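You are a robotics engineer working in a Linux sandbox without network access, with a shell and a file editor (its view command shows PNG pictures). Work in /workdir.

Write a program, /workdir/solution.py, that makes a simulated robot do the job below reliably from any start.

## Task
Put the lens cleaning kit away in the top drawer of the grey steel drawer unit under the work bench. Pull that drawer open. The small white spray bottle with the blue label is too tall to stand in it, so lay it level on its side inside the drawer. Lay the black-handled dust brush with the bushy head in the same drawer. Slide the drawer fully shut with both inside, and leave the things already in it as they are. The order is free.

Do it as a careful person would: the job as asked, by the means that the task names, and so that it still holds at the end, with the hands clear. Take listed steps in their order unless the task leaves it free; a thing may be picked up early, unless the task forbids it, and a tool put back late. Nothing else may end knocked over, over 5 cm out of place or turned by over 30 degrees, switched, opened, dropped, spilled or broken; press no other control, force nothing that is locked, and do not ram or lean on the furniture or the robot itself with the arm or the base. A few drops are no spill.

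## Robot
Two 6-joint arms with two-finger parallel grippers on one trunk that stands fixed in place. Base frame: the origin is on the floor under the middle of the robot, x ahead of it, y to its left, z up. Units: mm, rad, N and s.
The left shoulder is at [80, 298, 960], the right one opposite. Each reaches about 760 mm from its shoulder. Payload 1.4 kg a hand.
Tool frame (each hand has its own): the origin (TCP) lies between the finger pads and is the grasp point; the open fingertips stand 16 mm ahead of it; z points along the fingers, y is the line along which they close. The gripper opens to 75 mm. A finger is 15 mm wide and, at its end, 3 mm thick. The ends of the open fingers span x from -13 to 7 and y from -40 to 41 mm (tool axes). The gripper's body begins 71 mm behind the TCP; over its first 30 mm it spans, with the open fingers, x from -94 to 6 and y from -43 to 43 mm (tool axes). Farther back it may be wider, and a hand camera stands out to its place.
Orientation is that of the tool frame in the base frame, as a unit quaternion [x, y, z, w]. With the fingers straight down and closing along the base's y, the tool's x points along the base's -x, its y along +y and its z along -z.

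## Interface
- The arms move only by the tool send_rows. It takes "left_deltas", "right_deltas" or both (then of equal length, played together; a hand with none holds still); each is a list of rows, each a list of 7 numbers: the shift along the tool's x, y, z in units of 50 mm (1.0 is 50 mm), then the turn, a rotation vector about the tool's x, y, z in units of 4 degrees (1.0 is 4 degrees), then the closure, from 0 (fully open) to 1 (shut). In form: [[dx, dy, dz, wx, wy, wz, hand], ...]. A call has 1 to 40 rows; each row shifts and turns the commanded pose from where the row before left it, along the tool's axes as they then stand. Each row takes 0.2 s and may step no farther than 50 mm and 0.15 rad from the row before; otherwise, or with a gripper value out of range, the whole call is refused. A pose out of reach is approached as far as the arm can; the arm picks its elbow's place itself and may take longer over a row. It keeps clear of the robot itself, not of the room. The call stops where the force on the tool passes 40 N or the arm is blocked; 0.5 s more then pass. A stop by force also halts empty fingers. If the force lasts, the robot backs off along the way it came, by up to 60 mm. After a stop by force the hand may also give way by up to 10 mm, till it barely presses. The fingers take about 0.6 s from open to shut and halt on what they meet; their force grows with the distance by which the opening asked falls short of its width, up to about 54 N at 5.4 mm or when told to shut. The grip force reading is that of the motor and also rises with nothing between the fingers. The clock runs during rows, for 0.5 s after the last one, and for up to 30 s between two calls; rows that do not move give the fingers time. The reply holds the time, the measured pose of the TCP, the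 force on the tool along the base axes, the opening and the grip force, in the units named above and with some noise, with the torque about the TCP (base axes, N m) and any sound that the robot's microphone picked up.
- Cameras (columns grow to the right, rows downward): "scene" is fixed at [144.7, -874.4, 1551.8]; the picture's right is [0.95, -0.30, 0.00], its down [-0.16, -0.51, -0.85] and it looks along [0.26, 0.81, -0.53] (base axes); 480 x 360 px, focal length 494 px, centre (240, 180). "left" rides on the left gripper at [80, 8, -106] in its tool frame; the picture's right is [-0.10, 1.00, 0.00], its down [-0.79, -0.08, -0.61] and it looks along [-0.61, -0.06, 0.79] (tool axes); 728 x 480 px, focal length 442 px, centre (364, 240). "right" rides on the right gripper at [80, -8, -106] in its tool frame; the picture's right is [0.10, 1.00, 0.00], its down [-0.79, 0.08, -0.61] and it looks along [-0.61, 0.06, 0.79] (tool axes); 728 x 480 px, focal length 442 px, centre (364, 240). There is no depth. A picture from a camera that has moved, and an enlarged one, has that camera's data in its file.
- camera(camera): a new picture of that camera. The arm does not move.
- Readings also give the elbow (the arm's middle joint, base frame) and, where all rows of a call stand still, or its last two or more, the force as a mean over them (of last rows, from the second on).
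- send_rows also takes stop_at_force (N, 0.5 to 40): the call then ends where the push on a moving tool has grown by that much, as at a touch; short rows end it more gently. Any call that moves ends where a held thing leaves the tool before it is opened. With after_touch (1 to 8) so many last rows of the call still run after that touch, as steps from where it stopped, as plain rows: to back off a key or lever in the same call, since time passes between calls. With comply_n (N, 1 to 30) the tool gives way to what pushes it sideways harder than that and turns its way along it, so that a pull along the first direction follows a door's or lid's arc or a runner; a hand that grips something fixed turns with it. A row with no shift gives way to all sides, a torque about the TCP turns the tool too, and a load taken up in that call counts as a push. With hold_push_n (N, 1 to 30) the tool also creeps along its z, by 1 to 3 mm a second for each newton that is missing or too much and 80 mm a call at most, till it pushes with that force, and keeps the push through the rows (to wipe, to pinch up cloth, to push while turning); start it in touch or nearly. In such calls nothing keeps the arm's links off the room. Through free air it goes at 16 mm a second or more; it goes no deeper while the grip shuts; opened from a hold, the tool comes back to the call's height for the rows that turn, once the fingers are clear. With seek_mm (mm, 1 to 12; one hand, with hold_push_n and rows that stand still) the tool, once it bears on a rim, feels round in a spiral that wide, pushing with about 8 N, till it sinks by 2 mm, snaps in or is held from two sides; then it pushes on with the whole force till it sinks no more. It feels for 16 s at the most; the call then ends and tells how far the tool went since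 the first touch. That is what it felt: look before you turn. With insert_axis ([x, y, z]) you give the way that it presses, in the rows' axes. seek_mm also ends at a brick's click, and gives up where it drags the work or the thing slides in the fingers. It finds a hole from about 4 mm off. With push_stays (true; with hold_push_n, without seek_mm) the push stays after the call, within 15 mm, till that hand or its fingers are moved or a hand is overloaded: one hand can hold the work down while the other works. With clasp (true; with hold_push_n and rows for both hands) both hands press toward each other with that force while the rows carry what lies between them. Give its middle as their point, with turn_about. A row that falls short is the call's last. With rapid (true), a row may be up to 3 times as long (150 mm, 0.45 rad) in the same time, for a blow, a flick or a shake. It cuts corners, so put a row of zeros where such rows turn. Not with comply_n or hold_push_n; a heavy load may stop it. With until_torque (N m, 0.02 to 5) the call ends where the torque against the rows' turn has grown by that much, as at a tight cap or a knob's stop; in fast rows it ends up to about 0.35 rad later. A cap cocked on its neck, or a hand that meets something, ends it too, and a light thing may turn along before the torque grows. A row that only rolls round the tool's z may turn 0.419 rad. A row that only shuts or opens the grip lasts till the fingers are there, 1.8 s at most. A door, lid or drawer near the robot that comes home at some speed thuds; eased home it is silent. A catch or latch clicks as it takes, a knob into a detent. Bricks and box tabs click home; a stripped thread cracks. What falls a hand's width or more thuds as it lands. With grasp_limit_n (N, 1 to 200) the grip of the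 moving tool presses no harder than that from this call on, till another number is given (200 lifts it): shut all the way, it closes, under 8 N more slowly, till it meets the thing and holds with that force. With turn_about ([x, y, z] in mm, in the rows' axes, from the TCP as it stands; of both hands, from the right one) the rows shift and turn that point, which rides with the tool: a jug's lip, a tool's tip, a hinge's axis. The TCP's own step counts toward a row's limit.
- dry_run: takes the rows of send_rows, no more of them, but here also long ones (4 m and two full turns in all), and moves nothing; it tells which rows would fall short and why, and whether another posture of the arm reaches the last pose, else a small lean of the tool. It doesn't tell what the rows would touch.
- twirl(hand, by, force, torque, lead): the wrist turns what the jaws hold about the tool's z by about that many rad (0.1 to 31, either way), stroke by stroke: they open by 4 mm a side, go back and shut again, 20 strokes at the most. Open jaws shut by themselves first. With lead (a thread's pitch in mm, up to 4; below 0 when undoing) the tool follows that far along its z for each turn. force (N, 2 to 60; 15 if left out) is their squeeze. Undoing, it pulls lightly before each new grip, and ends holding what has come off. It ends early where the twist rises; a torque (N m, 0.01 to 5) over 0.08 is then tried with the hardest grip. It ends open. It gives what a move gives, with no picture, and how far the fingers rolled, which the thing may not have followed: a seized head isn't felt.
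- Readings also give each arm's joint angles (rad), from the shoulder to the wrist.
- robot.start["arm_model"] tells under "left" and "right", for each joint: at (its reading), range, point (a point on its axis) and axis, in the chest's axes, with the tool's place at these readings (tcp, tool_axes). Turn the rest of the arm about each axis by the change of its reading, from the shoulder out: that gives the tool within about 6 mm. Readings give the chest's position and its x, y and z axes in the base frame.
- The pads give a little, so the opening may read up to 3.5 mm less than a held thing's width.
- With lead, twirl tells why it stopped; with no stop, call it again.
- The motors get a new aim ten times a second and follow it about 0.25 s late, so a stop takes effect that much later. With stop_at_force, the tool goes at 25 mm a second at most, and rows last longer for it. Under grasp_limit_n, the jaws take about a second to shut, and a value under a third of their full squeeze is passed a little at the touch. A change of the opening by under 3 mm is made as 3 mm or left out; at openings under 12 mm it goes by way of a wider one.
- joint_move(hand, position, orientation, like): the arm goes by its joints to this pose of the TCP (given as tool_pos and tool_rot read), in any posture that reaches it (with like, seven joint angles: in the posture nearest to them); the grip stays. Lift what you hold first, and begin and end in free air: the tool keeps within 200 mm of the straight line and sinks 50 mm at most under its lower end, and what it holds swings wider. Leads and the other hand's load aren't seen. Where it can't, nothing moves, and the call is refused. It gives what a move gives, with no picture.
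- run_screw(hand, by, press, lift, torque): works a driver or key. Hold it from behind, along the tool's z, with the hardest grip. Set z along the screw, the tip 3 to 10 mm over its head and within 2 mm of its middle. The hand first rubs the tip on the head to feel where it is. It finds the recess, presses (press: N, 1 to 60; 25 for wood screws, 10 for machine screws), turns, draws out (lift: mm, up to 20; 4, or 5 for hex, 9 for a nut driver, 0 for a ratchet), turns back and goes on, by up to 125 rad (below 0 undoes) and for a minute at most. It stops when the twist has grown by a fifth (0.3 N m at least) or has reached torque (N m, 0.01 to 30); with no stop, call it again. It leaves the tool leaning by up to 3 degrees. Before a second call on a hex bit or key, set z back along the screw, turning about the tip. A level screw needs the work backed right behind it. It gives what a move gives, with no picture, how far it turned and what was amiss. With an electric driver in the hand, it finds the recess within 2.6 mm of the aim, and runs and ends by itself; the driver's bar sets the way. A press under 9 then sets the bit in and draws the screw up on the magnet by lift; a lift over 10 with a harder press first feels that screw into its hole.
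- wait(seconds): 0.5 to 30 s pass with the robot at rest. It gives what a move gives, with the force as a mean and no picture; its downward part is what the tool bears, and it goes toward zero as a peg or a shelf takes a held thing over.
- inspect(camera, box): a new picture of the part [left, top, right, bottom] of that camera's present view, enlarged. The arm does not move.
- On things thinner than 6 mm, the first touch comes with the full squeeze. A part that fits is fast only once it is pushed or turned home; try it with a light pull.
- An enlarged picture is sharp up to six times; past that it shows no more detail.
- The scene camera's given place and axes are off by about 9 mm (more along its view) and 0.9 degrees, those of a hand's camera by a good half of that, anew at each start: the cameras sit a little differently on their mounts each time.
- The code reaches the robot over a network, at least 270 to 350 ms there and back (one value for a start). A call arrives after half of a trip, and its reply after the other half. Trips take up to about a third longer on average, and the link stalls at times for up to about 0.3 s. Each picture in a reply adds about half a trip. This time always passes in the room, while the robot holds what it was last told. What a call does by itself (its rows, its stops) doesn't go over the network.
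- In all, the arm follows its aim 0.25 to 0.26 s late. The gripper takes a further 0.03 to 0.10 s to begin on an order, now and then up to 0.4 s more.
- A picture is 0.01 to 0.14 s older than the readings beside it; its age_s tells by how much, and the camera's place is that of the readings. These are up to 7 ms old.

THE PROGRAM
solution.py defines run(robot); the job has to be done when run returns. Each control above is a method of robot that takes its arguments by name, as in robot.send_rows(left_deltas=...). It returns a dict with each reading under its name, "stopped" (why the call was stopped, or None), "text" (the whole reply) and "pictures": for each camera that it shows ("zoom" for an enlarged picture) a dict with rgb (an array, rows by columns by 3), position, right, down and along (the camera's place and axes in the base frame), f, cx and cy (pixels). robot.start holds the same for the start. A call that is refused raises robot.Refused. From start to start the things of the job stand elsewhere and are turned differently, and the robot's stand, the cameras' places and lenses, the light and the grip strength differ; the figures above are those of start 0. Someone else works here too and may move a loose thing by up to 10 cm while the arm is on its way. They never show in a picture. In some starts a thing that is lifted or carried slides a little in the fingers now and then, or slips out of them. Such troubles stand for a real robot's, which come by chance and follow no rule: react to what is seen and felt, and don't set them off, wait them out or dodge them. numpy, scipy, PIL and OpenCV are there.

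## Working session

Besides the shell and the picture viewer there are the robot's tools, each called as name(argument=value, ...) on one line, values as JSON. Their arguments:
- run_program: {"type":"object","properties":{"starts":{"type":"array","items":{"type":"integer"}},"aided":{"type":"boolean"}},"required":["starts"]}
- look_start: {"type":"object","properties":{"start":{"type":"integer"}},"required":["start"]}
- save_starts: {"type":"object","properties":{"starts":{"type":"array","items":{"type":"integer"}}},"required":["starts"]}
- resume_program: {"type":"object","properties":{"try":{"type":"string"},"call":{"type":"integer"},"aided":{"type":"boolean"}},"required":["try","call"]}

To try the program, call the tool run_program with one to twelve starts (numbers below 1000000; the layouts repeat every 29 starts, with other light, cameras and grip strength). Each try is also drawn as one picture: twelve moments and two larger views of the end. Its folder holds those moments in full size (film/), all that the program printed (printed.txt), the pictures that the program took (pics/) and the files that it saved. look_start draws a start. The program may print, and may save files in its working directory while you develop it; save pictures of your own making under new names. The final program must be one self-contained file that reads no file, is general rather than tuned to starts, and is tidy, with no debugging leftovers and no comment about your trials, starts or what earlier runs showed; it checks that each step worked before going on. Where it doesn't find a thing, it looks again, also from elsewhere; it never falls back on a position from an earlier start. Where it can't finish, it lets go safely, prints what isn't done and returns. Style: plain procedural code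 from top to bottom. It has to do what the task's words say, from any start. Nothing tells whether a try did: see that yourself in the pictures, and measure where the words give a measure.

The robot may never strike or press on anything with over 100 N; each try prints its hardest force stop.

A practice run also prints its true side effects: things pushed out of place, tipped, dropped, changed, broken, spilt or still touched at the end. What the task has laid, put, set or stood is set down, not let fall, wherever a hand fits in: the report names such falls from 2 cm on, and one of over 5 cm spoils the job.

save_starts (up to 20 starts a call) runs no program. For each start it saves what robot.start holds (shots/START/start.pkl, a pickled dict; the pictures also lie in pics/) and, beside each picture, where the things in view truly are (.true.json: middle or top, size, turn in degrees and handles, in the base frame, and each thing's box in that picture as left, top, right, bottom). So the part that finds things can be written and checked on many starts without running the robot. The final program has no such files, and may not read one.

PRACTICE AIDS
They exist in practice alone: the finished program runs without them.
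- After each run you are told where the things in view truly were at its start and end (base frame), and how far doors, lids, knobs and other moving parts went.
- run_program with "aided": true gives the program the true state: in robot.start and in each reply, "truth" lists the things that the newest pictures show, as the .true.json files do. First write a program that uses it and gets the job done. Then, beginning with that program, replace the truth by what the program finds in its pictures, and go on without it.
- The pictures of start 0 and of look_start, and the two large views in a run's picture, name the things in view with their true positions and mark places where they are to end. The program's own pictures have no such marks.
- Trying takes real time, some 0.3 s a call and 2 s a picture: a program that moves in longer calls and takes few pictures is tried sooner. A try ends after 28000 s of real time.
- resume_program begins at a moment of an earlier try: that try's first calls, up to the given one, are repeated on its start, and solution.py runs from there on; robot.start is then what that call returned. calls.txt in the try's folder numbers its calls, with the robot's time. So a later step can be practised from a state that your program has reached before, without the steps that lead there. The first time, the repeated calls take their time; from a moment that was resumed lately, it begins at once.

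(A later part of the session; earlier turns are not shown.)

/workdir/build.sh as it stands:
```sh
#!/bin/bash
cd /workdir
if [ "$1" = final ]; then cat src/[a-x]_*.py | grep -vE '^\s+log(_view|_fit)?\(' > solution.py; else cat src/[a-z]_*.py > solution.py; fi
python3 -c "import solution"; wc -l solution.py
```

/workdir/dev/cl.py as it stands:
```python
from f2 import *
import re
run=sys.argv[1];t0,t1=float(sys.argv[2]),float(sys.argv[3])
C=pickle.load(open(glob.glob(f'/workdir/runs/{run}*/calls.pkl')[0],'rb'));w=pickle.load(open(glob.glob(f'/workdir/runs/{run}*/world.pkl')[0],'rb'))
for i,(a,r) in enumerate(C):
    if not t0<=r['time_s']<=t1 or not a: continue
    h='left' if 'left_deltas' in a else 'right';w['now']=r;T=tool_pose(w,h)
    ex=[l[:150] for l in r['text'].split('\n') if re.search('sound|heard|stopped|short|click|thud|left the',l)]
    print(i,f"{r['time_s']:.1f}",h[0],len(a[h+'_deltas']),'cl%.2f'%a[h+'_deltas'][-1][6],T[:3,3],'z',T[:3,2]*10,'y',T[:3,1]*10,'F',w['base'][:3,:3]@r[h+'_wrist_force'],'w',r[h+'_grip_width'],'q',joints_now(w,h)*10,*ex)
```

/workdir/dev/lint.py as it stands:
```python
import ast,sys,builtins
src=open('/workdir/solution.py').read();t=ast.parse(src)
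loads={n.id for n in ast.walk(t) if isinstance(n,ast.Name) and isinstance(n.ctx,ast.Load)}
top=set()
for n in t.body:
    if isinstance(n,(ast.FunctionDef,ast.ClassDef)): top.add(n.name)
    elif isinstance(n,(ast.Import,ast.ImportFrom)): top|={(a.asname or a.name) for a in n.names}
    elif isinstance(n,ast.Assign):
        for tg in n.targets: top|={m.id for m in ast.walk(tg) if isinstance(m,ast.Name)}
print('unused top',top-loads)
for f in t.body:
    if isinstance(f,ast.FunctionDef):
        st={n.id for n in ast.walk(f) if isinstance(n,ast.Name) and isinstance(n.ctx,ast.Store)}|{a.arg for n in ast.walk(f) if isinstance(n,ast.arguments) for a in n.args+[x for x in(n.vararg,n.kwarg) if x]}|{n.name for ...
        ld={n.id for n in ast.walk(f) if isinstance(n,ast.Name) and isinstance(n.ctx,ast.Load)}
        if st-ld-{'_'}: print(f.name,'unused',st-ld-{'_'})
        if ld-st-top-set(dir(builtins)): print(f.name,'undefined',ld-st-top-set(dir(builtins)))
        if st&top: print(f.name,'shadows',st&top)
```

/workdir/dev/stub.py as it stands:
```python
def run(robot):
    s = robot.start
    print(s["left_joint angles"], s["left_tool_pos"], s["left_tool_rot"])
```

```bash
cd /workdir && for s in 1182 1187; do echo == $s; grep -v creep runs/026_start$s/log.txt | grep -n -B12 -A16 TROUBLE | cut -c1-210; done; for s in 1006 1180; do echo == $s; grep -E " plan | gripped | touched |berth|closed" runs/026_start$s/log.txt | cut -c1-170; done
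cat > dev/sheet.py <<'E'
import glob,sys,cv2,json,numpy as np
# the last pictures that show brass (the brush) in each try
ims=[]
for d in sorted(glob.glob(f'/workdir/runs/{sys.argv[1]}_*')):
    P=sorted(glob.glob(d+'/pics/*.png'));best=None
    for k in range(2,9):
        im=cv2.imread(P[-k]);h=cv2.cvtColor(cv2.blur(im,(5,5)),cv2.COLOR_BGR2HSV)
        n=((h[...,0]>15)&(h[...,0]<30)&(h[...,1]>165)&(h[...,2]>45)).sum()
        if n>450: best=im;break
    im=cv2.resize(cv2.convertScaleAbs(im,alpha=1.4),(546,360));cv2.putText(im,d.split('start')[1]+f' -{k}',(5,25),0,0.9,(0,0,255),2);ims.append(im)
while len(ims)%4: ims.append(ims[0]*0)
cv2.imwrite('/workdir/dev/a.png',np.vstack([np.hstack(ims[i:i+4]) for i in range(0,len(ims),4)]))
E
python3 dev/sheet.py 026
```

```text
== 1182
61-270s examined left spray bottle [ 0.9 14.  -0.2] F [ 0.4 -0.9 -1.1] w 74.9
62-      view 19 left top dr [-107.9   -4.8  560. ] 315.0 lens c [-157.3   82.8  563. ] 90 dust b [ 63.9 -58.  756. ] 0
63-      fit dust brush [ 68.3 -61.  749.9] lies 1.0 1.0
64-278s examined left dust brush [ 1.2 -0.  -0.1] F [-1.1 -4.5  0.1] w 74.9
65-278s plan left dust brush 28.8 along -0.0 tilt 0.0 lean 0.0 off 0.0 F [-1.1 -4.5  0.1] w 74.9
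66-      view 20 left top dr [-107.9   -4.8  560. ] 315.0 lens c [-157.3   82.8  563. ] 90 dust b [ 63.9 -58.  756. ] 0
67-      fit dust brush [ 68.  -58.6 749.9] lies 1.0 0.74
68-      fit dust brush [ 68.2 -58.3 749.9] lies 1.0 0.74
69-285s closed in left [ 1.6 -1.8 -0. ] F [-0.1  9.7  0.7] w 74.9
70-301s touched left -0.1 F [-0.3  0.4  5. ] w 55.5
71-305s gripped left [ 1.4  0.2 -0.1] F [-1.   4.1  4.8] w 13.5
72-309s berth left 19.6 [-97.4  10.  553. ] -90.0 F [-0.2  6.4 -0.2] w 13.4
73:313s TROUBLE left the left arm was stopped (stopped in row 8 (left hand): the held thing left the tool) F [-0.6  0.4  0.2] w 0.2 stopped in row 8 (left hand): the held thing left the tool; the commanded pose
74-      view 21 left top dr [-107.9   -4.8  560. ] 315.0 lens c [-157.3   82.8  563. ] 90 dust b [ 76.3 -86.3 756. ] 18
75-      fit dust brush [ 71.4 -85.1 749.8] lies 1.0 1.0
76-      view 22 left top dr [-107.9   -4.8  560. ] 315.0 lens c [-157.3   82.8  563. ] 90 dust b [ 76.3 -86.3 756. ] 18
77-      fit dust brush [ 77.5 -87.8 749.8] lies 1.0 1.0
78-334s examined left dust brush [ 6.1 -2.7  0. ] F [2.7 9.7 0.1] w 74.9
79-334s survey left 0.1 ['spray bottle', 'dust brush'] F [2.7 9.7 0.1] w 74.9
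80-      view 23 left top dr [-107.9   -4.8  560. ] 315.0 lens c [-157.3   82.8  563. ] 90 dust b [ 76.3 -86.3 756. ] 18
81-      fit dust brush [ 78.8 -89.9 750. ] lies 1.0 0.91
82-341s examined left dust brush [ 1.3 -2.1  0.3] F [-0.7 -1.9 -2.7] w 74.9
83-341s plan left dust brush 28.8 along -0.0 tilt 0.0 lean 0.0 off 0.0 F [-0.7 -1.9 -2.7] w 74.9
84-      view 24 left top dr [-107.9   -4.8  560. ] 315.0 lens c [-157.3   82.8  563. ] 90 dust b [ 76.3 -86.3 756. ] 18
85-      fit dust brush [ 79.3 -87.6 750. ] lies 0.98 0.74
86-      fit dust brush [ 79.3 -87.6 749.9] lies 0.98 0.74
87-348s closed in left [ 2.2 -0.8  0. ] F [-0.3  3.7  0.3] w 74.9
88-364s touched left 0.1 F [ 0.5 -2.9  5.1] w 53.9
89-368s gripped left [ 0.9 -1.3  0.1] F [ 0.2 -4.8  5.8] w 14.1
== 1187
52-      fit spray bottle [-101.   -23.6  563.1] lies 0.96 1.0
53-256s examined right spray bottle [0.9 6.4 0.1] F [-0.1 -0.8 -2.1] w 75.1
54-      view 17 right top dr [-112.5   -2.2  560. ] 320.6 lens c [-101.1  -22.2  563. ] 90 dust b [138.5 -61.2 756. ] 0
55-      fit dust brush [146.5 -57.4 750.3] lies 0.94 1.0
56-271s examined right dust brush [2.1 6.1 0.6] F [1.2 1.8 1.8] w 75.1
57-271s plan right dust brush 28.4 along -0.0 tilt 0.0 lean 0.0 off 0.0 F [1.2 1.8 1.8] w 75.1
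58-      view 18 right top dr [-112.5   -2.2  560. ] 320.6 lens c [-101.1  -22.2  563. ] 90 dust b [138.5 -61.2 756. ] 0
59-      fit dust brush [144.6 -63.8 750.2] lies 0.99 0.74
60-      fit dust brush [144.3 -63.8 750.4] lies 0.99 0.74
61-279s closed in right [6.7 0.3 0.1] F [-2.6 -6.2  0.6] w 75.1
62-294s touched right -1.8 F [-1.2 -1.6  6.1] w 55.1
63-298s gripped right [ 2.6  0.8 -2. ] F [-1.3 -0.2  5.1] w 0.0
64:298s TROUBLE left the dust brush isn't between the fingers F [1.  2.4 0.4] w 74.8
65-      view 19 right top dr [-112.5   -2.2  560. ] 320.6 lens c [-101.1  -22.2  563. ] 90 dust b [ 82.8 -43.5 750. ] 90
66-      fit dust brush [ 82.2 -41.  749.9] lies 0.99 1.0
67-      view 20 right top dr [-112.5   -2.2  560. ] 320.6 lens c [-101.1  -22.2  563. ] 90 dust b [ 82.8 -43.5 750. ] 90
68-      fit dust brush [ 84.1 -47.  749.9] lies 0.9 1.0
69-321s examined right dust brush [ 1.8 -5.9  0. ] F [-0.7 -3.6  0. ] w 75.1
70-321s survey right 0.1 ['spray bottle', 'dust brush'] F [-0.7 -3.6  0. ] w 75.1
71-      view 21 right top dr [-112.5   -2.2  560. ] 320.6 lens c [-101.1  -22.2  563. ] 90 dust b [ 82.8 -43.5 750. ] 90
72-      fit dust brush [ 82.  -46.1 749.8] lies 0.91 1.0
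73-327s examined right dust brush [-2.   0.9 -0.1] F [-0.2  7.2 -0.5] w 75.1
74-327s plan right dust brush 29.4 along -0.0 tilt 0.0 lean 0.0 off -0.0 F [-0.2  7.2 -0.5] w 75.1
75-      view 22 right top dr [-112.5   -2.2  560. ] 320.6 lens c [-101.1  -22.2  563. ] 90 dust b [ 82.8 -43.5 750. ] 90
76-      fit dust brush [ 84.6 -47.7 749.4] lies 0.87 0.74
77-      fit dust brush [ 84.8 -48.  749.4] lies 0.86 0.74
78-334s closed in right [ 2.9 -1.1  0.4] F [-1.1 -2.  -1.3] w 75.1
79-350s touched right -2.1 F [-0.7 -1.5  8.4] w 54.8
80-354s gripped right [ 0.9  2.9 -2.2] F [-0.5  1.   7.4] w 13.9
== 1006
113s gripped right [ 0.  -0.2 -1. ] F [-3.4  0.9  4.8] w 9.8
209s plan left spray bottle 28.6 along 0.0 tilt -40.0 lean -0.0 off -0.0 F [ 1.1  5.9 -0.3] w 75.0
216s closed in left [ 2.5 -2.6  2. ] F [-1.8 11.5  0.8] w 75.0
228s gripped left [ 1.3 -1.1 -0. ] F [-0.3  0.1  1.3] w 39.2
232s berth left 31.0 [-152.4  -10.   563. ] 90.0 F [ 1.1 -7.3 -3.8] w 39.2
271s touched left -4.2 F [0.6 7.  7. ] w 39.2
300s plan left dust brush 20.2 along -0.0 tilt 0.0 lean 21.0 off 0.0 F [-1.  -1.5 -0.5] w 75.0
306s closed in left [-0.5  0.2  0.1] F [-4.2 13.8 -0.4] w 75.0
321s touched left -0.4 F [-1.3  4.8  2.4] w 54.0
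325s gripped left [ 1.2 -5.1 -0. ] F [ 0.1 -2.9  1.7] w 13.3
329s berth left 14.4 [-152.4  110.   553. ] -45.0 F [ 1.8 -5.4 -0.8] w 13.3
363s touched left 0.6 F [-0.1  5.2  9.1] w 13.3
410s gripped right [-2.1 -2.  -3.7] F [-2.5 -0.1  1.6] w 9.8
== 1180
120s gripped right [ 0.2 -1.1  0.3] F [-0.7 -1.2  2.4] w 9.9
189s plan left spray bottle 27.4 along 0.0 tilt -40.0 lean -0.0 off -0.0 F [ 0.5 -5.4  0.5] w 75.0
196s closed in left [-2.9 -1.7 -2.4] F [0.4 6.7 1.4] w 75.0
208s gripped left [ 0.8  0.5 -1.1] F [-1.1  6.7  1.8] w 39.3
213s berth left 31.0 [-156.4  -10.   563. ] 90.0 F [ 0.4 -4.4 -2.2] w 39.3
253s touched left 1.3 F [-0.3  5.2  4.7] w 39.1
312s plan left dust brush 14.2 along 1.2 tilt -12.0 lean -21.0 off -0.0 F [ 3.4 -4.4 -1.2] w 75.0
320s closed in left None F [-3.4 16.4  0.2] w 75.0
342s plan left dust brush 22.7 along -4.2 tilt 45.0 lean 21.0 off 0.0 F [ 3.7 14.   0.7] w 75.0
350s closed in left [-4.5  3.7  6.2] F [-2.2  8.6  0.8] w 75.0
366s touched left 2.6 F [-2.1  9.6  4.5] w 54.1
369s gripped left [ 0.2 -6.2  3.4] F [ 0.3 -2.   1.1] w 15.5
374s berth left 20.7 [-96.4  50.  553. ] -45.0 F [  5.1 -15.6  -3.9] w 15.5
404s touched left 3.4 F [0.3 2.7 4.8] w 15.5
450s gripped right [-0.9 -1.1 -1.9] F [-1.5 -0.   1.9] w 9.9
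```

View /workdir/dev/a.png

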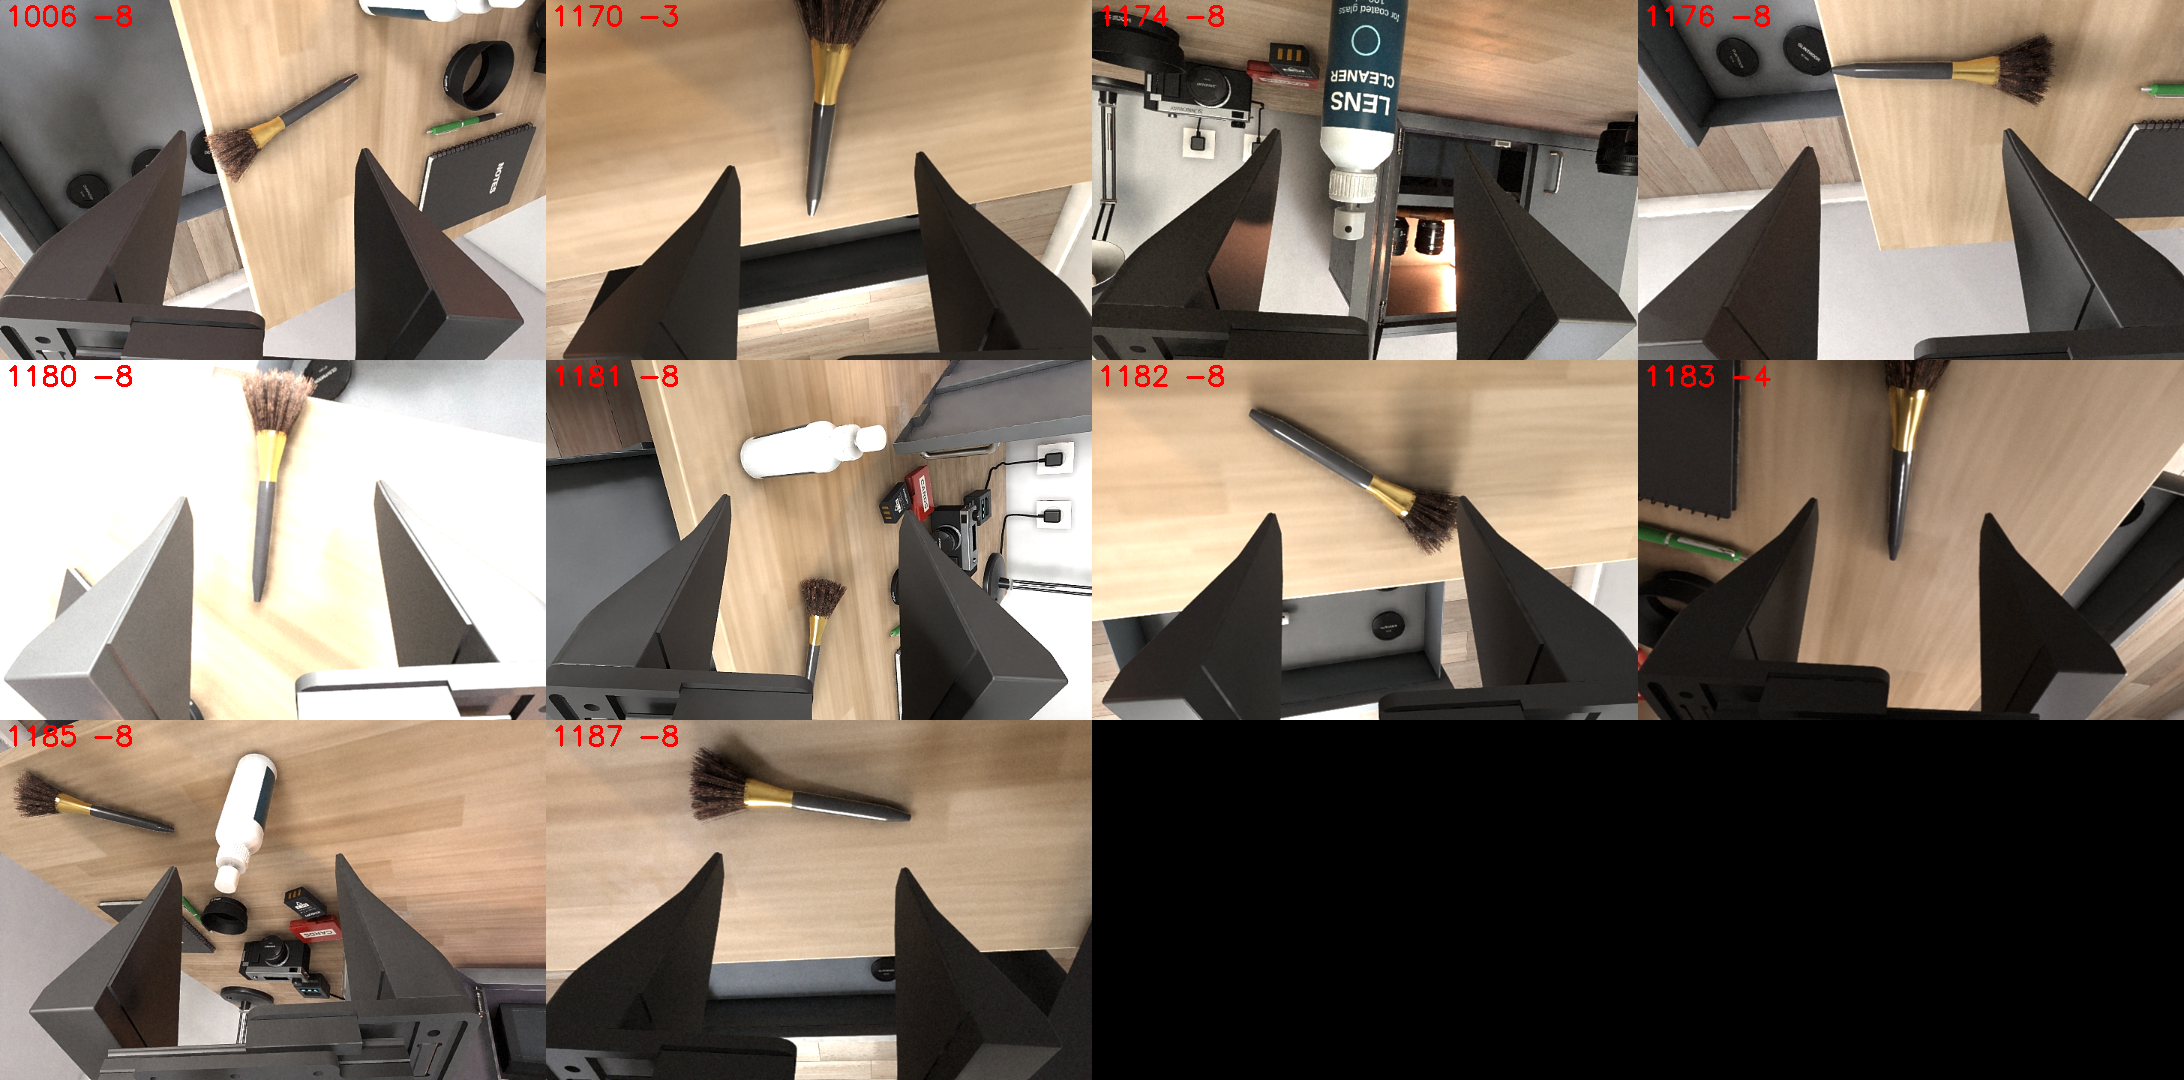

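```bash
cd /workdir/dev && export OMP_NUM_THREADS=1 && python3 -c "
import numpy as np;np.set_printoptions(precision=1,suppress=True,linewidth=200)
import sys;sys.argv=['x','026_start1187','275','303'];exec(open('cl.py').read())" | cut -c1-200; cd ..; for d in runs/026*; do echo $d $(grep "view" $d/log.txt | grep "dust b" | grep "lens c" | tail -1 | cut -c1-150); done; ls runs/026_start1187/film runs/026_start1187/pics | tr '\n' ' '; sed -n 118,150p runs/026_start1187/calls.txt | tr '\n' ';'
```

```text
75 278.0 r 18 cl0.00 [145.9 -58.6 832.7] z [  0.1  -0.  -10. ] y [-9.7  2.3 -0.1] F [-1.3 -2.9  0.9] w 75.1 q [-3.   5.5 17.1  8.7  0.  -1.5]
76 279.0 r 1 cl0.00 [146.4 -58.2 831.3] z [ -0.    0.1 -10. ] y [-9.7  2.5  0. ] F [-2.6 -6.2  0.6] w 75.1 q [-3.1  5.6 17.1  8.6  0.1 -1.4]
77 280.9 r 2 cl0.28 [147.7 -54.5 820.9] z [  0.    0.1 -10. ] y [-9.7  2.5  0. ] F [-0.5  0.6  3.1] w 55.1 q [-3.1  5.8 17.1  8.2  0.1 -1.3]
78 282.1 r 2 cl0.28 [145.3 -59.8 804.2] z [  0.    0.1 -10. ] y [-9.7  2.5  0. ] F [-1.1  1.7  1.9] w 55.1 q [-3.1  6.  17.6  7.6  0.1 -1.4]
79 283.3 r 2 cl0.28 [145.2 -61.4 790.9] z [ -0.  -0. -10.] y [-9.7  2.5  0. ] F [-0.6  0.4  1. ] w 55.1 q [-3.1  6.3 17.7  7.3  0.1 -1.4]
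80 284.3 r 1 cl0.28 [145.6 -60.  782.1] z [ -0.  -0. -10.] y [-9.7  2.5  0. ] F [-0.2  0.1  2. ] w 55.1 q [-3.1  6.5 17.7  7.1  0.1 -1.4]
81 285.4 r 1 cl0.28 [145.1 -62.2 772.9] z [ -0.  -0. -10.] y [-9.7  2.5  0. ] F [1.5 3.2 0.1] w 55.1 q [-3.1  6.7 17.9  6.7  0.1 -1.4]
82 286.5 r 1 cl0.28 [145.3 -61.9 764. ] z [ -0.   0. -10.] y [-9.7  2.5  0. ] F [0.3 3.2 0.9] w 55.1 q [-3.1  6.9 18.   6.4  0.1 -1.4]
83 287.7 r 2 cl0.28 [145.5 -60.5 762.8] z [  0.    0.1 -10. ] y [-9.7  2.5 -0. ] F [-0.7 -0.   2.1] w 55.1 q [-3.1  6.9 18.   6.3  0.1 -1.4]
84 288.9 r 2 cl0.28 [145.7 -60.  759.6] z [  0.    0.1 -10. ] y [-9.7  2.5 -0. ] F [0.4 0.9 1.4] w 55.1 q [-3.1  7.  18.   6.2  0.1 -1.4]
85 290.2 r 2 cl0.28 [145.5 -60.1 756.5] z [  0.    0.1 -10. ] y [-9.7  2.5 -0. ] F [-1.1 -3.3  1.9] w 55.1 q [-3.1  7.1 18.   6.2  0.1 -1.4]
86 291.4 r 2 cl0.28 [145.6 -60.2 754.7] z [  0.    0.1 -10. ] y [-9.7  2.5 -0. ] F [-0.5  0.4  1.8] w 55.1 q [-3.1  7.1 18.1  6.1  0.1 -1.4]
87 292.6 r 2 cl0.28 [145.7 -60.2 754.5] z [  0.    0.1 -10. ] y [-9.7  2.5 -0. ] F [-0.9 -1.1  3.8] w 55.1 q [-3.1  7.1 18.1  6.1  0.1 -1.4]
88 293.8 r 2 cl0.28 [145.7 -60.2 754.2] z [  0.    0.1 -10. ] y [-9.7  2.5 -0. ] F [-1.2 -1.6  6.1] w 55.1 q [-3.1  7.1 18.1  6.1  0.1 -1.4]
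89 296.4 r 6 cl0.77 [147.9 -60.1 754. ] z [  0.2   0.  -10. ] y [-9.7  2.4 -0.2] F [-0.7 -2.6  4.9] w 17.4 q [-3.1  7.1 18.   6.1 -0.  -1.4]
90 298.3 r 3 cl1.00 [148.1 -59.8 754. ] z [  0.2   0.  -10. ] y [-9.7  2.4 -0.1] F [-1.3 -0.2  5.1] w 0.0 q [-3.1  7.1 18.   6.1 -0.  -1.4]
91 301.3 r 3 cl0.00 [144.5 -57.  755.4] z [  0.1   0.1 -10. ] y [-9.7  2.4 -0.1] F [-1.2  2.3  0.9] w 75.1 q [-3.   7.1 18.   6.1  0.1 -1.3]
92 302.8 r 3 cl0.00 [143.5 -62.4 769.1] z [  0.1  -0.  -10. ] y [-9.7  2.4 -0.1] F [-0.3  1.6 -2. ] w 75.1 q [-3.   6.7 18.   6.6  0.  -1.3]
runs/026_start1006 view 21 right top dr [215.7 2.9 560. ] 0.1 lens c [160.8 -18.1 563. ] 90 dust b [160.9 112.7 559. ] 18
runs/026_start1170 view 21 right top dr [215. 6.6 560. ] -0.0 lens c [181.1 8.3 563. ] 90 dust b [170.8 129.8 559. ] 0
runs/026_start1174 view 22 left top dr [212.2 5. 560. ] 0.1 lens c [176. -4.3 563. ] 90 dust b [143.5 72.3 559. ] 18
runs/026_start1176 view 20 left top dr [214.1 1.6 560. ] 0.0 lens c [163.6 35.5 563. ] 90 dust b [219.3 67.9 559. ] 0
runs/026_start1180 view 28 right top dr [212.2 2.9 560. ] 0.1 lens c [150.5 -52.9 563. ] 90 dust b [211.5 54.9 555. ] 90
runs/026_start1181 view 24 right top dr [213.4 4.4 560. ] 0.1 lens c [161.5 -11.1 563. ] 90 dust b [223.2 27.9 559. ] 18
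runs/026_start1182 view 30 left top dr [207.3 -4.6 560. ] 0.1 lens c [167.2 82.9 563. ] 90 dust b [216.4 8.7 559. ] 18
runs/026_start1183 view 27 left top dr [209.8 2.4 560. ] 0.1 lens c [184.1 -7.9 563. ] 90 dust b [178.2 -81.7 555. ] 72
runs/026_start1185 view 23 right top dr [210.9 -2.8 560. ] 0.1 lens c [161.7 41.2 563. ] 90 dust b [247.6 35.6 559. ] 18
runs/026_start1187 view 24 left top dr [207.8 -0.7 560. ] 0.1 lens c [220. -21.8 563. ] 90 dust b [160.1 53.4 554. ] 90
runs/026_start1187/film: 00_0s.png 01_23s.png 02_52s.png 03_93s.png 04_122s.png 05_157s.png 06_186s.png 07_235s.png 08_278s.png 09_352s.png 10_419s.png 11_496s.png  runs/026_start1187/pics: 000_left.json 000_left.png 000_right.json 000_right.png 000_scene.json 000_scene.png 004_left.json 004_left.png 008_left.json 008_left.png 012_left.json 012_left.png 016_left.json 016_left.png 023_right.json 023_right.png 028_right.json 028_right.png 033_right.json 033_right.png 037_right.json 037_right.png 066_left.json 066_left.png 070_left.json 070_left.png 074_left.json 074_left.png 078_right.json 078_right.png 081_right.json 081_right.png 085_right.json 085_right.png 092_right.json 092_right.png 096_right.json 096_right.png 140_right.json 140_right.png 145_right.json 145_right.png 150_right.json 150_right.png 174_right.json 174_right.png 177_right.json 177_right.png 180_right.json 180_right.png 185_right.json 185_right.png 236_right.json 236_right.png 289_left.json 289_left.png 118 271.1 s camera;119 273.5 s joint_move;120 278.0 s send_rows;121 279.0 s send_rows;122 279.3 s camera;123 280.9 s send_rows;124 282.1 s send_rows;125 283.3 s send_rows;126 284.3 s send_rows;127 285.4 s send_rows;128 286.5 s send_rows;129 287.7 s send_rows;130 288.9 s send_rows;131 290.2 s send_rows;132 291.4 s send_rows;133 292.6 s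 send_rows;134 293.8 s send_rows;135 296.4 s send_rows;136 298.3 s send_rows;137 299.3 s joint_move;138 301.3 s send_rows;139 302.8 s send_rows;140 304.2 s send_rows;141 305.6 s send_rows;142 307.1 s joint_move;143 314.0 s send_rows;144 314.3 s camera;145 317.0 s joint_move;146 321.1 s send_rows;147 321.4 s camera;148 325.3 s joint_move;149 327.3 s send_rows;150 327.6 s camera;
```

```bash
cd /workdir && cp dev/stub.py solution.py
```

```text
(no output)
```

resume_program(try="026_start1187", call=134)

```text
start 1187: the program ran to its end; ended at 294 s after 0 calls; force stops 0; side effects: none; picture: runs/027_start1187/film.png
truly, at the start (base frame, mm): top drawer middle [450.0, -469.0, 560.0], slid to 0.0 (shut 0.0, open 380.0); lens cleaner spray middle [638.0, -315.0, 801.0], turned -172.0 degrees; dust brush middle [384.0, -405.0, 756.0], turned -9.0 degrees; gear log book middle [223.0, -632.0, 746.0], turned -179.0 degrees; pen middle [331.0, -582.0, 745.0], turned -91.0 degrees; small lens hood middle [403.0, -561.0, 757.0], turned -165.0 degrees; camera battery door middle [390.0, -717.0, 777.0], turned to 0.0 degrees (shut 0.0, open 120.0); camera lens cap middle [458.0, -654.0, 772.0], turned -175.0 degrees; compact camera middle [459.0, -697.0, 775.0], turned -175.0 degrees; camera power dial middle [499.0, -712.0, 815.0], turned to 0.0 degrees (shut 0.0, open 45.0)
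truly, at the end (base frame, mm): top drawer middle [422.0, -150.0, 560.0], slid to 320.6 (shut 0.0, open 380.0); lens cleaner spray middle [403.0, -163.0, 563.0], turned 51.0 degrees; drawers drawer4 top [424.0, -172.0, 544.0], turned -175.0 degrees; dust brush middle [398.0, -349.0, 750.0], turned 46.0 degrees; small lens hood middle [403.0, -561.0, 757.0], turned -165.0 degrees; pen middle [331.0, -582.0, 745.0], turned -91.0 degrees; camera battery middle [546.0, -540.0, 750.0], turned -155.0 degrees; red card case lid middle [549.0, -627.0, 754.0], turned to -0.0 degrees (shut 0.0, open 125.0); large spare cap middle [282.0, -265.0, 548.0], turned -95.0 degrees; red card case middle [549.0, -628.0, 746.0], turned -165.0 degrees; gear log book middle [223.0, -632.0, 746.0], turned -179.0 degrees; compact camera middle [459.0, -697.0, 775.0], turned -175.0 degrees; camera battery door middle [390.0, -717.0, 777.0], turned to 0.0 degrees (shut 0.0, open 120.0); second drawer middle [450.0, -469.0, 453.0], slid to 0.0 (shut 0.0, open 380.0); camera power dial middle [499.0, -712.0, 815.0], turned to 0.0 degrees (shut 0.0, open 45.0); medium spare cap middle [273.0, -165.0, 548.0], turned -135.0 degrees
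truly, parts that move: top drawer slides from 0 (shut) to 380 (open) mm: 0 at the start, 0 to 320.6 on the way, 320.6 at the end; camera battery door turns from 0 (shut) to 120 (open) degrees: 0 at the start, 0 to 0 on the way, 0 at the end; camera power dial turns from 0 (shut) to 45 (open) degrees: 0 at the start, 0 to 0 on the way, 0 at the end; lens cleaner pump head slides from 0 (shut) to 5 (open) mm: -0 at the start, -0 to -0 on the way, -0 at the end; second drawer slides from 0 (shut) to 380 (open) mm: 0 at the start, 0 to 0 on the way, 0 at the end; cupboard wing latch turns from 0 (shut) to 90 (open) degrees: 90 at the start, 90 to 90 on the way, 90 at the end; third drawer slides from 0 (shut) to 380 (open) mm: 0 at the start, 0 to 0 on the way, 0 at the end; red card case lid turns from 0 (shut) to 125 (open) degrees: -0 at the start, -0 to -0 on the way, -0 at the end
[-0.197, 0.117, 0.0, 1.295, 0.611, 1.569, 0.002] [531.1, 393.3, 1175.8] [-0.083, 0.843, 0.051, 0.528]
```

resume_program(try="026_start1187", call=125)

```text
start 1187: the program ran to its end; ended at 283 s after 0 calls; force stops 0; side effects: none; picture: runs/028_start1187/film.png
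truly, at the start (base frame, mm): top drawer middle [450.0, -469.0, 560.0], slid to 0.0 (shut 0.0, open 380.0); lens cleaner spray middle [638.0, -315.0, 801.0], turned -172.0 degrees; dust brush middle [384.0, -405.0, 756.0], turned -9.0 degrees; gear log book middle [223.0, -632.0, 746.0], turned -179.0 degrees; pen middle [331.0, -582.0, 745.0], turned -91.0 degrees; small lens hood middle [403.0, -561.0, 757.0], turned -165.0 degrees; camera battery door middle [390.0, -717.0, 777.0], turned to 0.0 degrees (shut 0.0, open 120.0); camera lens cap middle [458.0, -654.0, 772.0], turned -175.0 degrees; compact camera middle [459.0, -697.0, 775.0], turned -175.0 degrees; camera power dial middle [499.0, -712.0, 815.0], turned to 0.0 degrees (shut 0.0, open 45.0)
truly, at the end (base frame, mm): top drawer middle [422.0, -150.0, 560.0], slid to 320.6 (shut 0.0, open 380.0); lens cleaner spray middle [403.0, -163.0, 563.0], turned 51.0 degrees; drawers drawer4 top [424.0, -172.0, 544.0], turned -175.0 degrees; dust brush middle [398.0, -349.0, 750.0], turned 46.0 degrees; small lens hood middle [403.0, -561.0, 757.0], turned -165.0 degrees; pen middle [331.0, -582.0, 745.0], turned -91.0 degrees; camera battery middle [546.0, -540.0, 750.0], turned -155.0 degrees; red card case lid middle [549.0, -627.0, 754.0], turned to -0.0 degrees (shut 0.0, open 125.0); red card case middle [549.0, -628.0, 746.0], turned -165.0 degrees; gear log book middle [223.0, -632.0, 746.0], turned -179.0 degrees; large spare cap middle [282.0, -265.0, 548.0], turned -95.0 degrees; compact camera middle [459.0, -697.0, 775.0], turned -175.0 degrees; camera battery door middle [390.0, -717.0, 777.0], turned to 0.0 degrees (shut 0.0, open 120.0); camera power dial middle [499.0, -712.0, 815.0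], turned to 0.0 degrees (shut 0.0, open 45.0); second drawer middle [450.0, -469.0, 453.0], slid to 0.0 (shut 0.0, open 380.0); medium spare cap middle [273.0, -165.0, 548.0], turned -135.0 degrees
truly, parts that move: top drawer slides from 0 (shut) to 380 (open) mm: 0 at the start, 0 to 320.6 on the way, 320.6 at the end; camera battery door turns from 0 (shut) to 120 (open) degrees: 0 at the start, 0 to 0 on the way, 0 at the end; camera power dial turns from 0 (shut) to 45 (open) degrees: 0 at the start, 0 to 0 on the way, 0 at the end; lens cleaner pump head slides from 0 (shut) to 5 (open) mm: -0 at the start, -0 to -0 on the way, -0 at the end; second drawer slides from 0 (shut) to 380 (open) mm: 0 at the start, 0 to 0 on the way, 0 at the end; cupboard wing latch turns from 0 (shut) to 90 (open) degrees: 90 at the start, 90 to 90 on the way, 90 at the end; third drawer slides from 0 (shut) to 380 (open) mm: 0 at the start, 0 to 0 on the way, 0 at the end; red card case lid turns from 0 (shut) to 125 (open) degrees: -0 at the start, -0 to -0 on the way, -0 at the end
[-0.197, 0.117, 0.0, 1.295, 0.611, 1.569, 0.002] [531.1, 393.3, 1175.8] [-0.083, 0.843, 0.051, 0.528]
```

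```bash
cd /workdir && ./build.sh final && python3 dev/lint.py; awk 'length>120' solution.py | wc -l; grep -nE "log\(|log_|truth|pickle|open\(" solution.py; cp solution.py dev/final_v6.py; cp -r src dev/src_v6; diff dev/final_v5.py solution.py
```

```text
1599 solution.py
unused top {'run'}
0
277:    colour = np.log(cv2.GaussianBlur(picture["rgb"].astype(np.float32), (0, 0), 0.8) + 8)
188c188
<             block((0, 335), (-14, 14), (775, 1215), frame(563, 335, yaw=208 * DEG)),
---
>             block((0, 345), (-14, 14), (775, 1215), frame(563, 335, yaw=208 * DEG)),
1336c1336
<     pose = w["things"][name]
---
>     pose, blocks, gap = w["things"][name], room_blocks(w, name), OPEN_GAP[name]
1338,1339c1338,1339
<         roll = np.arange(-180, 180, 5) * DEG
<         tools, awkward = pose @ frame(roll=roll) @ grip, 0
---
>         tools, awkward = pose @ frame(roll=np.arange(-180, 180, 5) * DEG) @ grip, 0
>         room = np.minimum(*(room_at(w, hand, tools @ frame(z=-back), blocks) for back in (0, ABOVE_THING / 2)))
1345,1347c1345,1346
<     blocks, gap, load = room_blocks(w, name), OPEN_GAP[name], load_of(name, grip)
<     score = np.minimum.reduce([room_at(w, hand, frame(z=0 if stands(pose) else 14) @ tools, blocks, gap, load, 25),
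<                                room_at(w, hand, before_taking(pose, tools), blocks),
---
>         room = room_at(w, hand, frame(z=14) @ tools, blocks, gap, load_of(name, grip), 25)
>     score = np.minimum.reduce([room, room_at(w, hand, before_taking(pose, tools), blocks),
1369c1368,1369
<         awkward = 10 * abs(tilt) + abs(along) / (4 if standing else 2) + 30 * (abs(along) > FIRM_REACH)
---
>         awkward = 20 * abs(tilt) + abs(along) / 4 if standing else 10 * abs(tilt) + abs(along) / 2
>         awkward += 30 * (abs(along) > FIRM_REACH)
```

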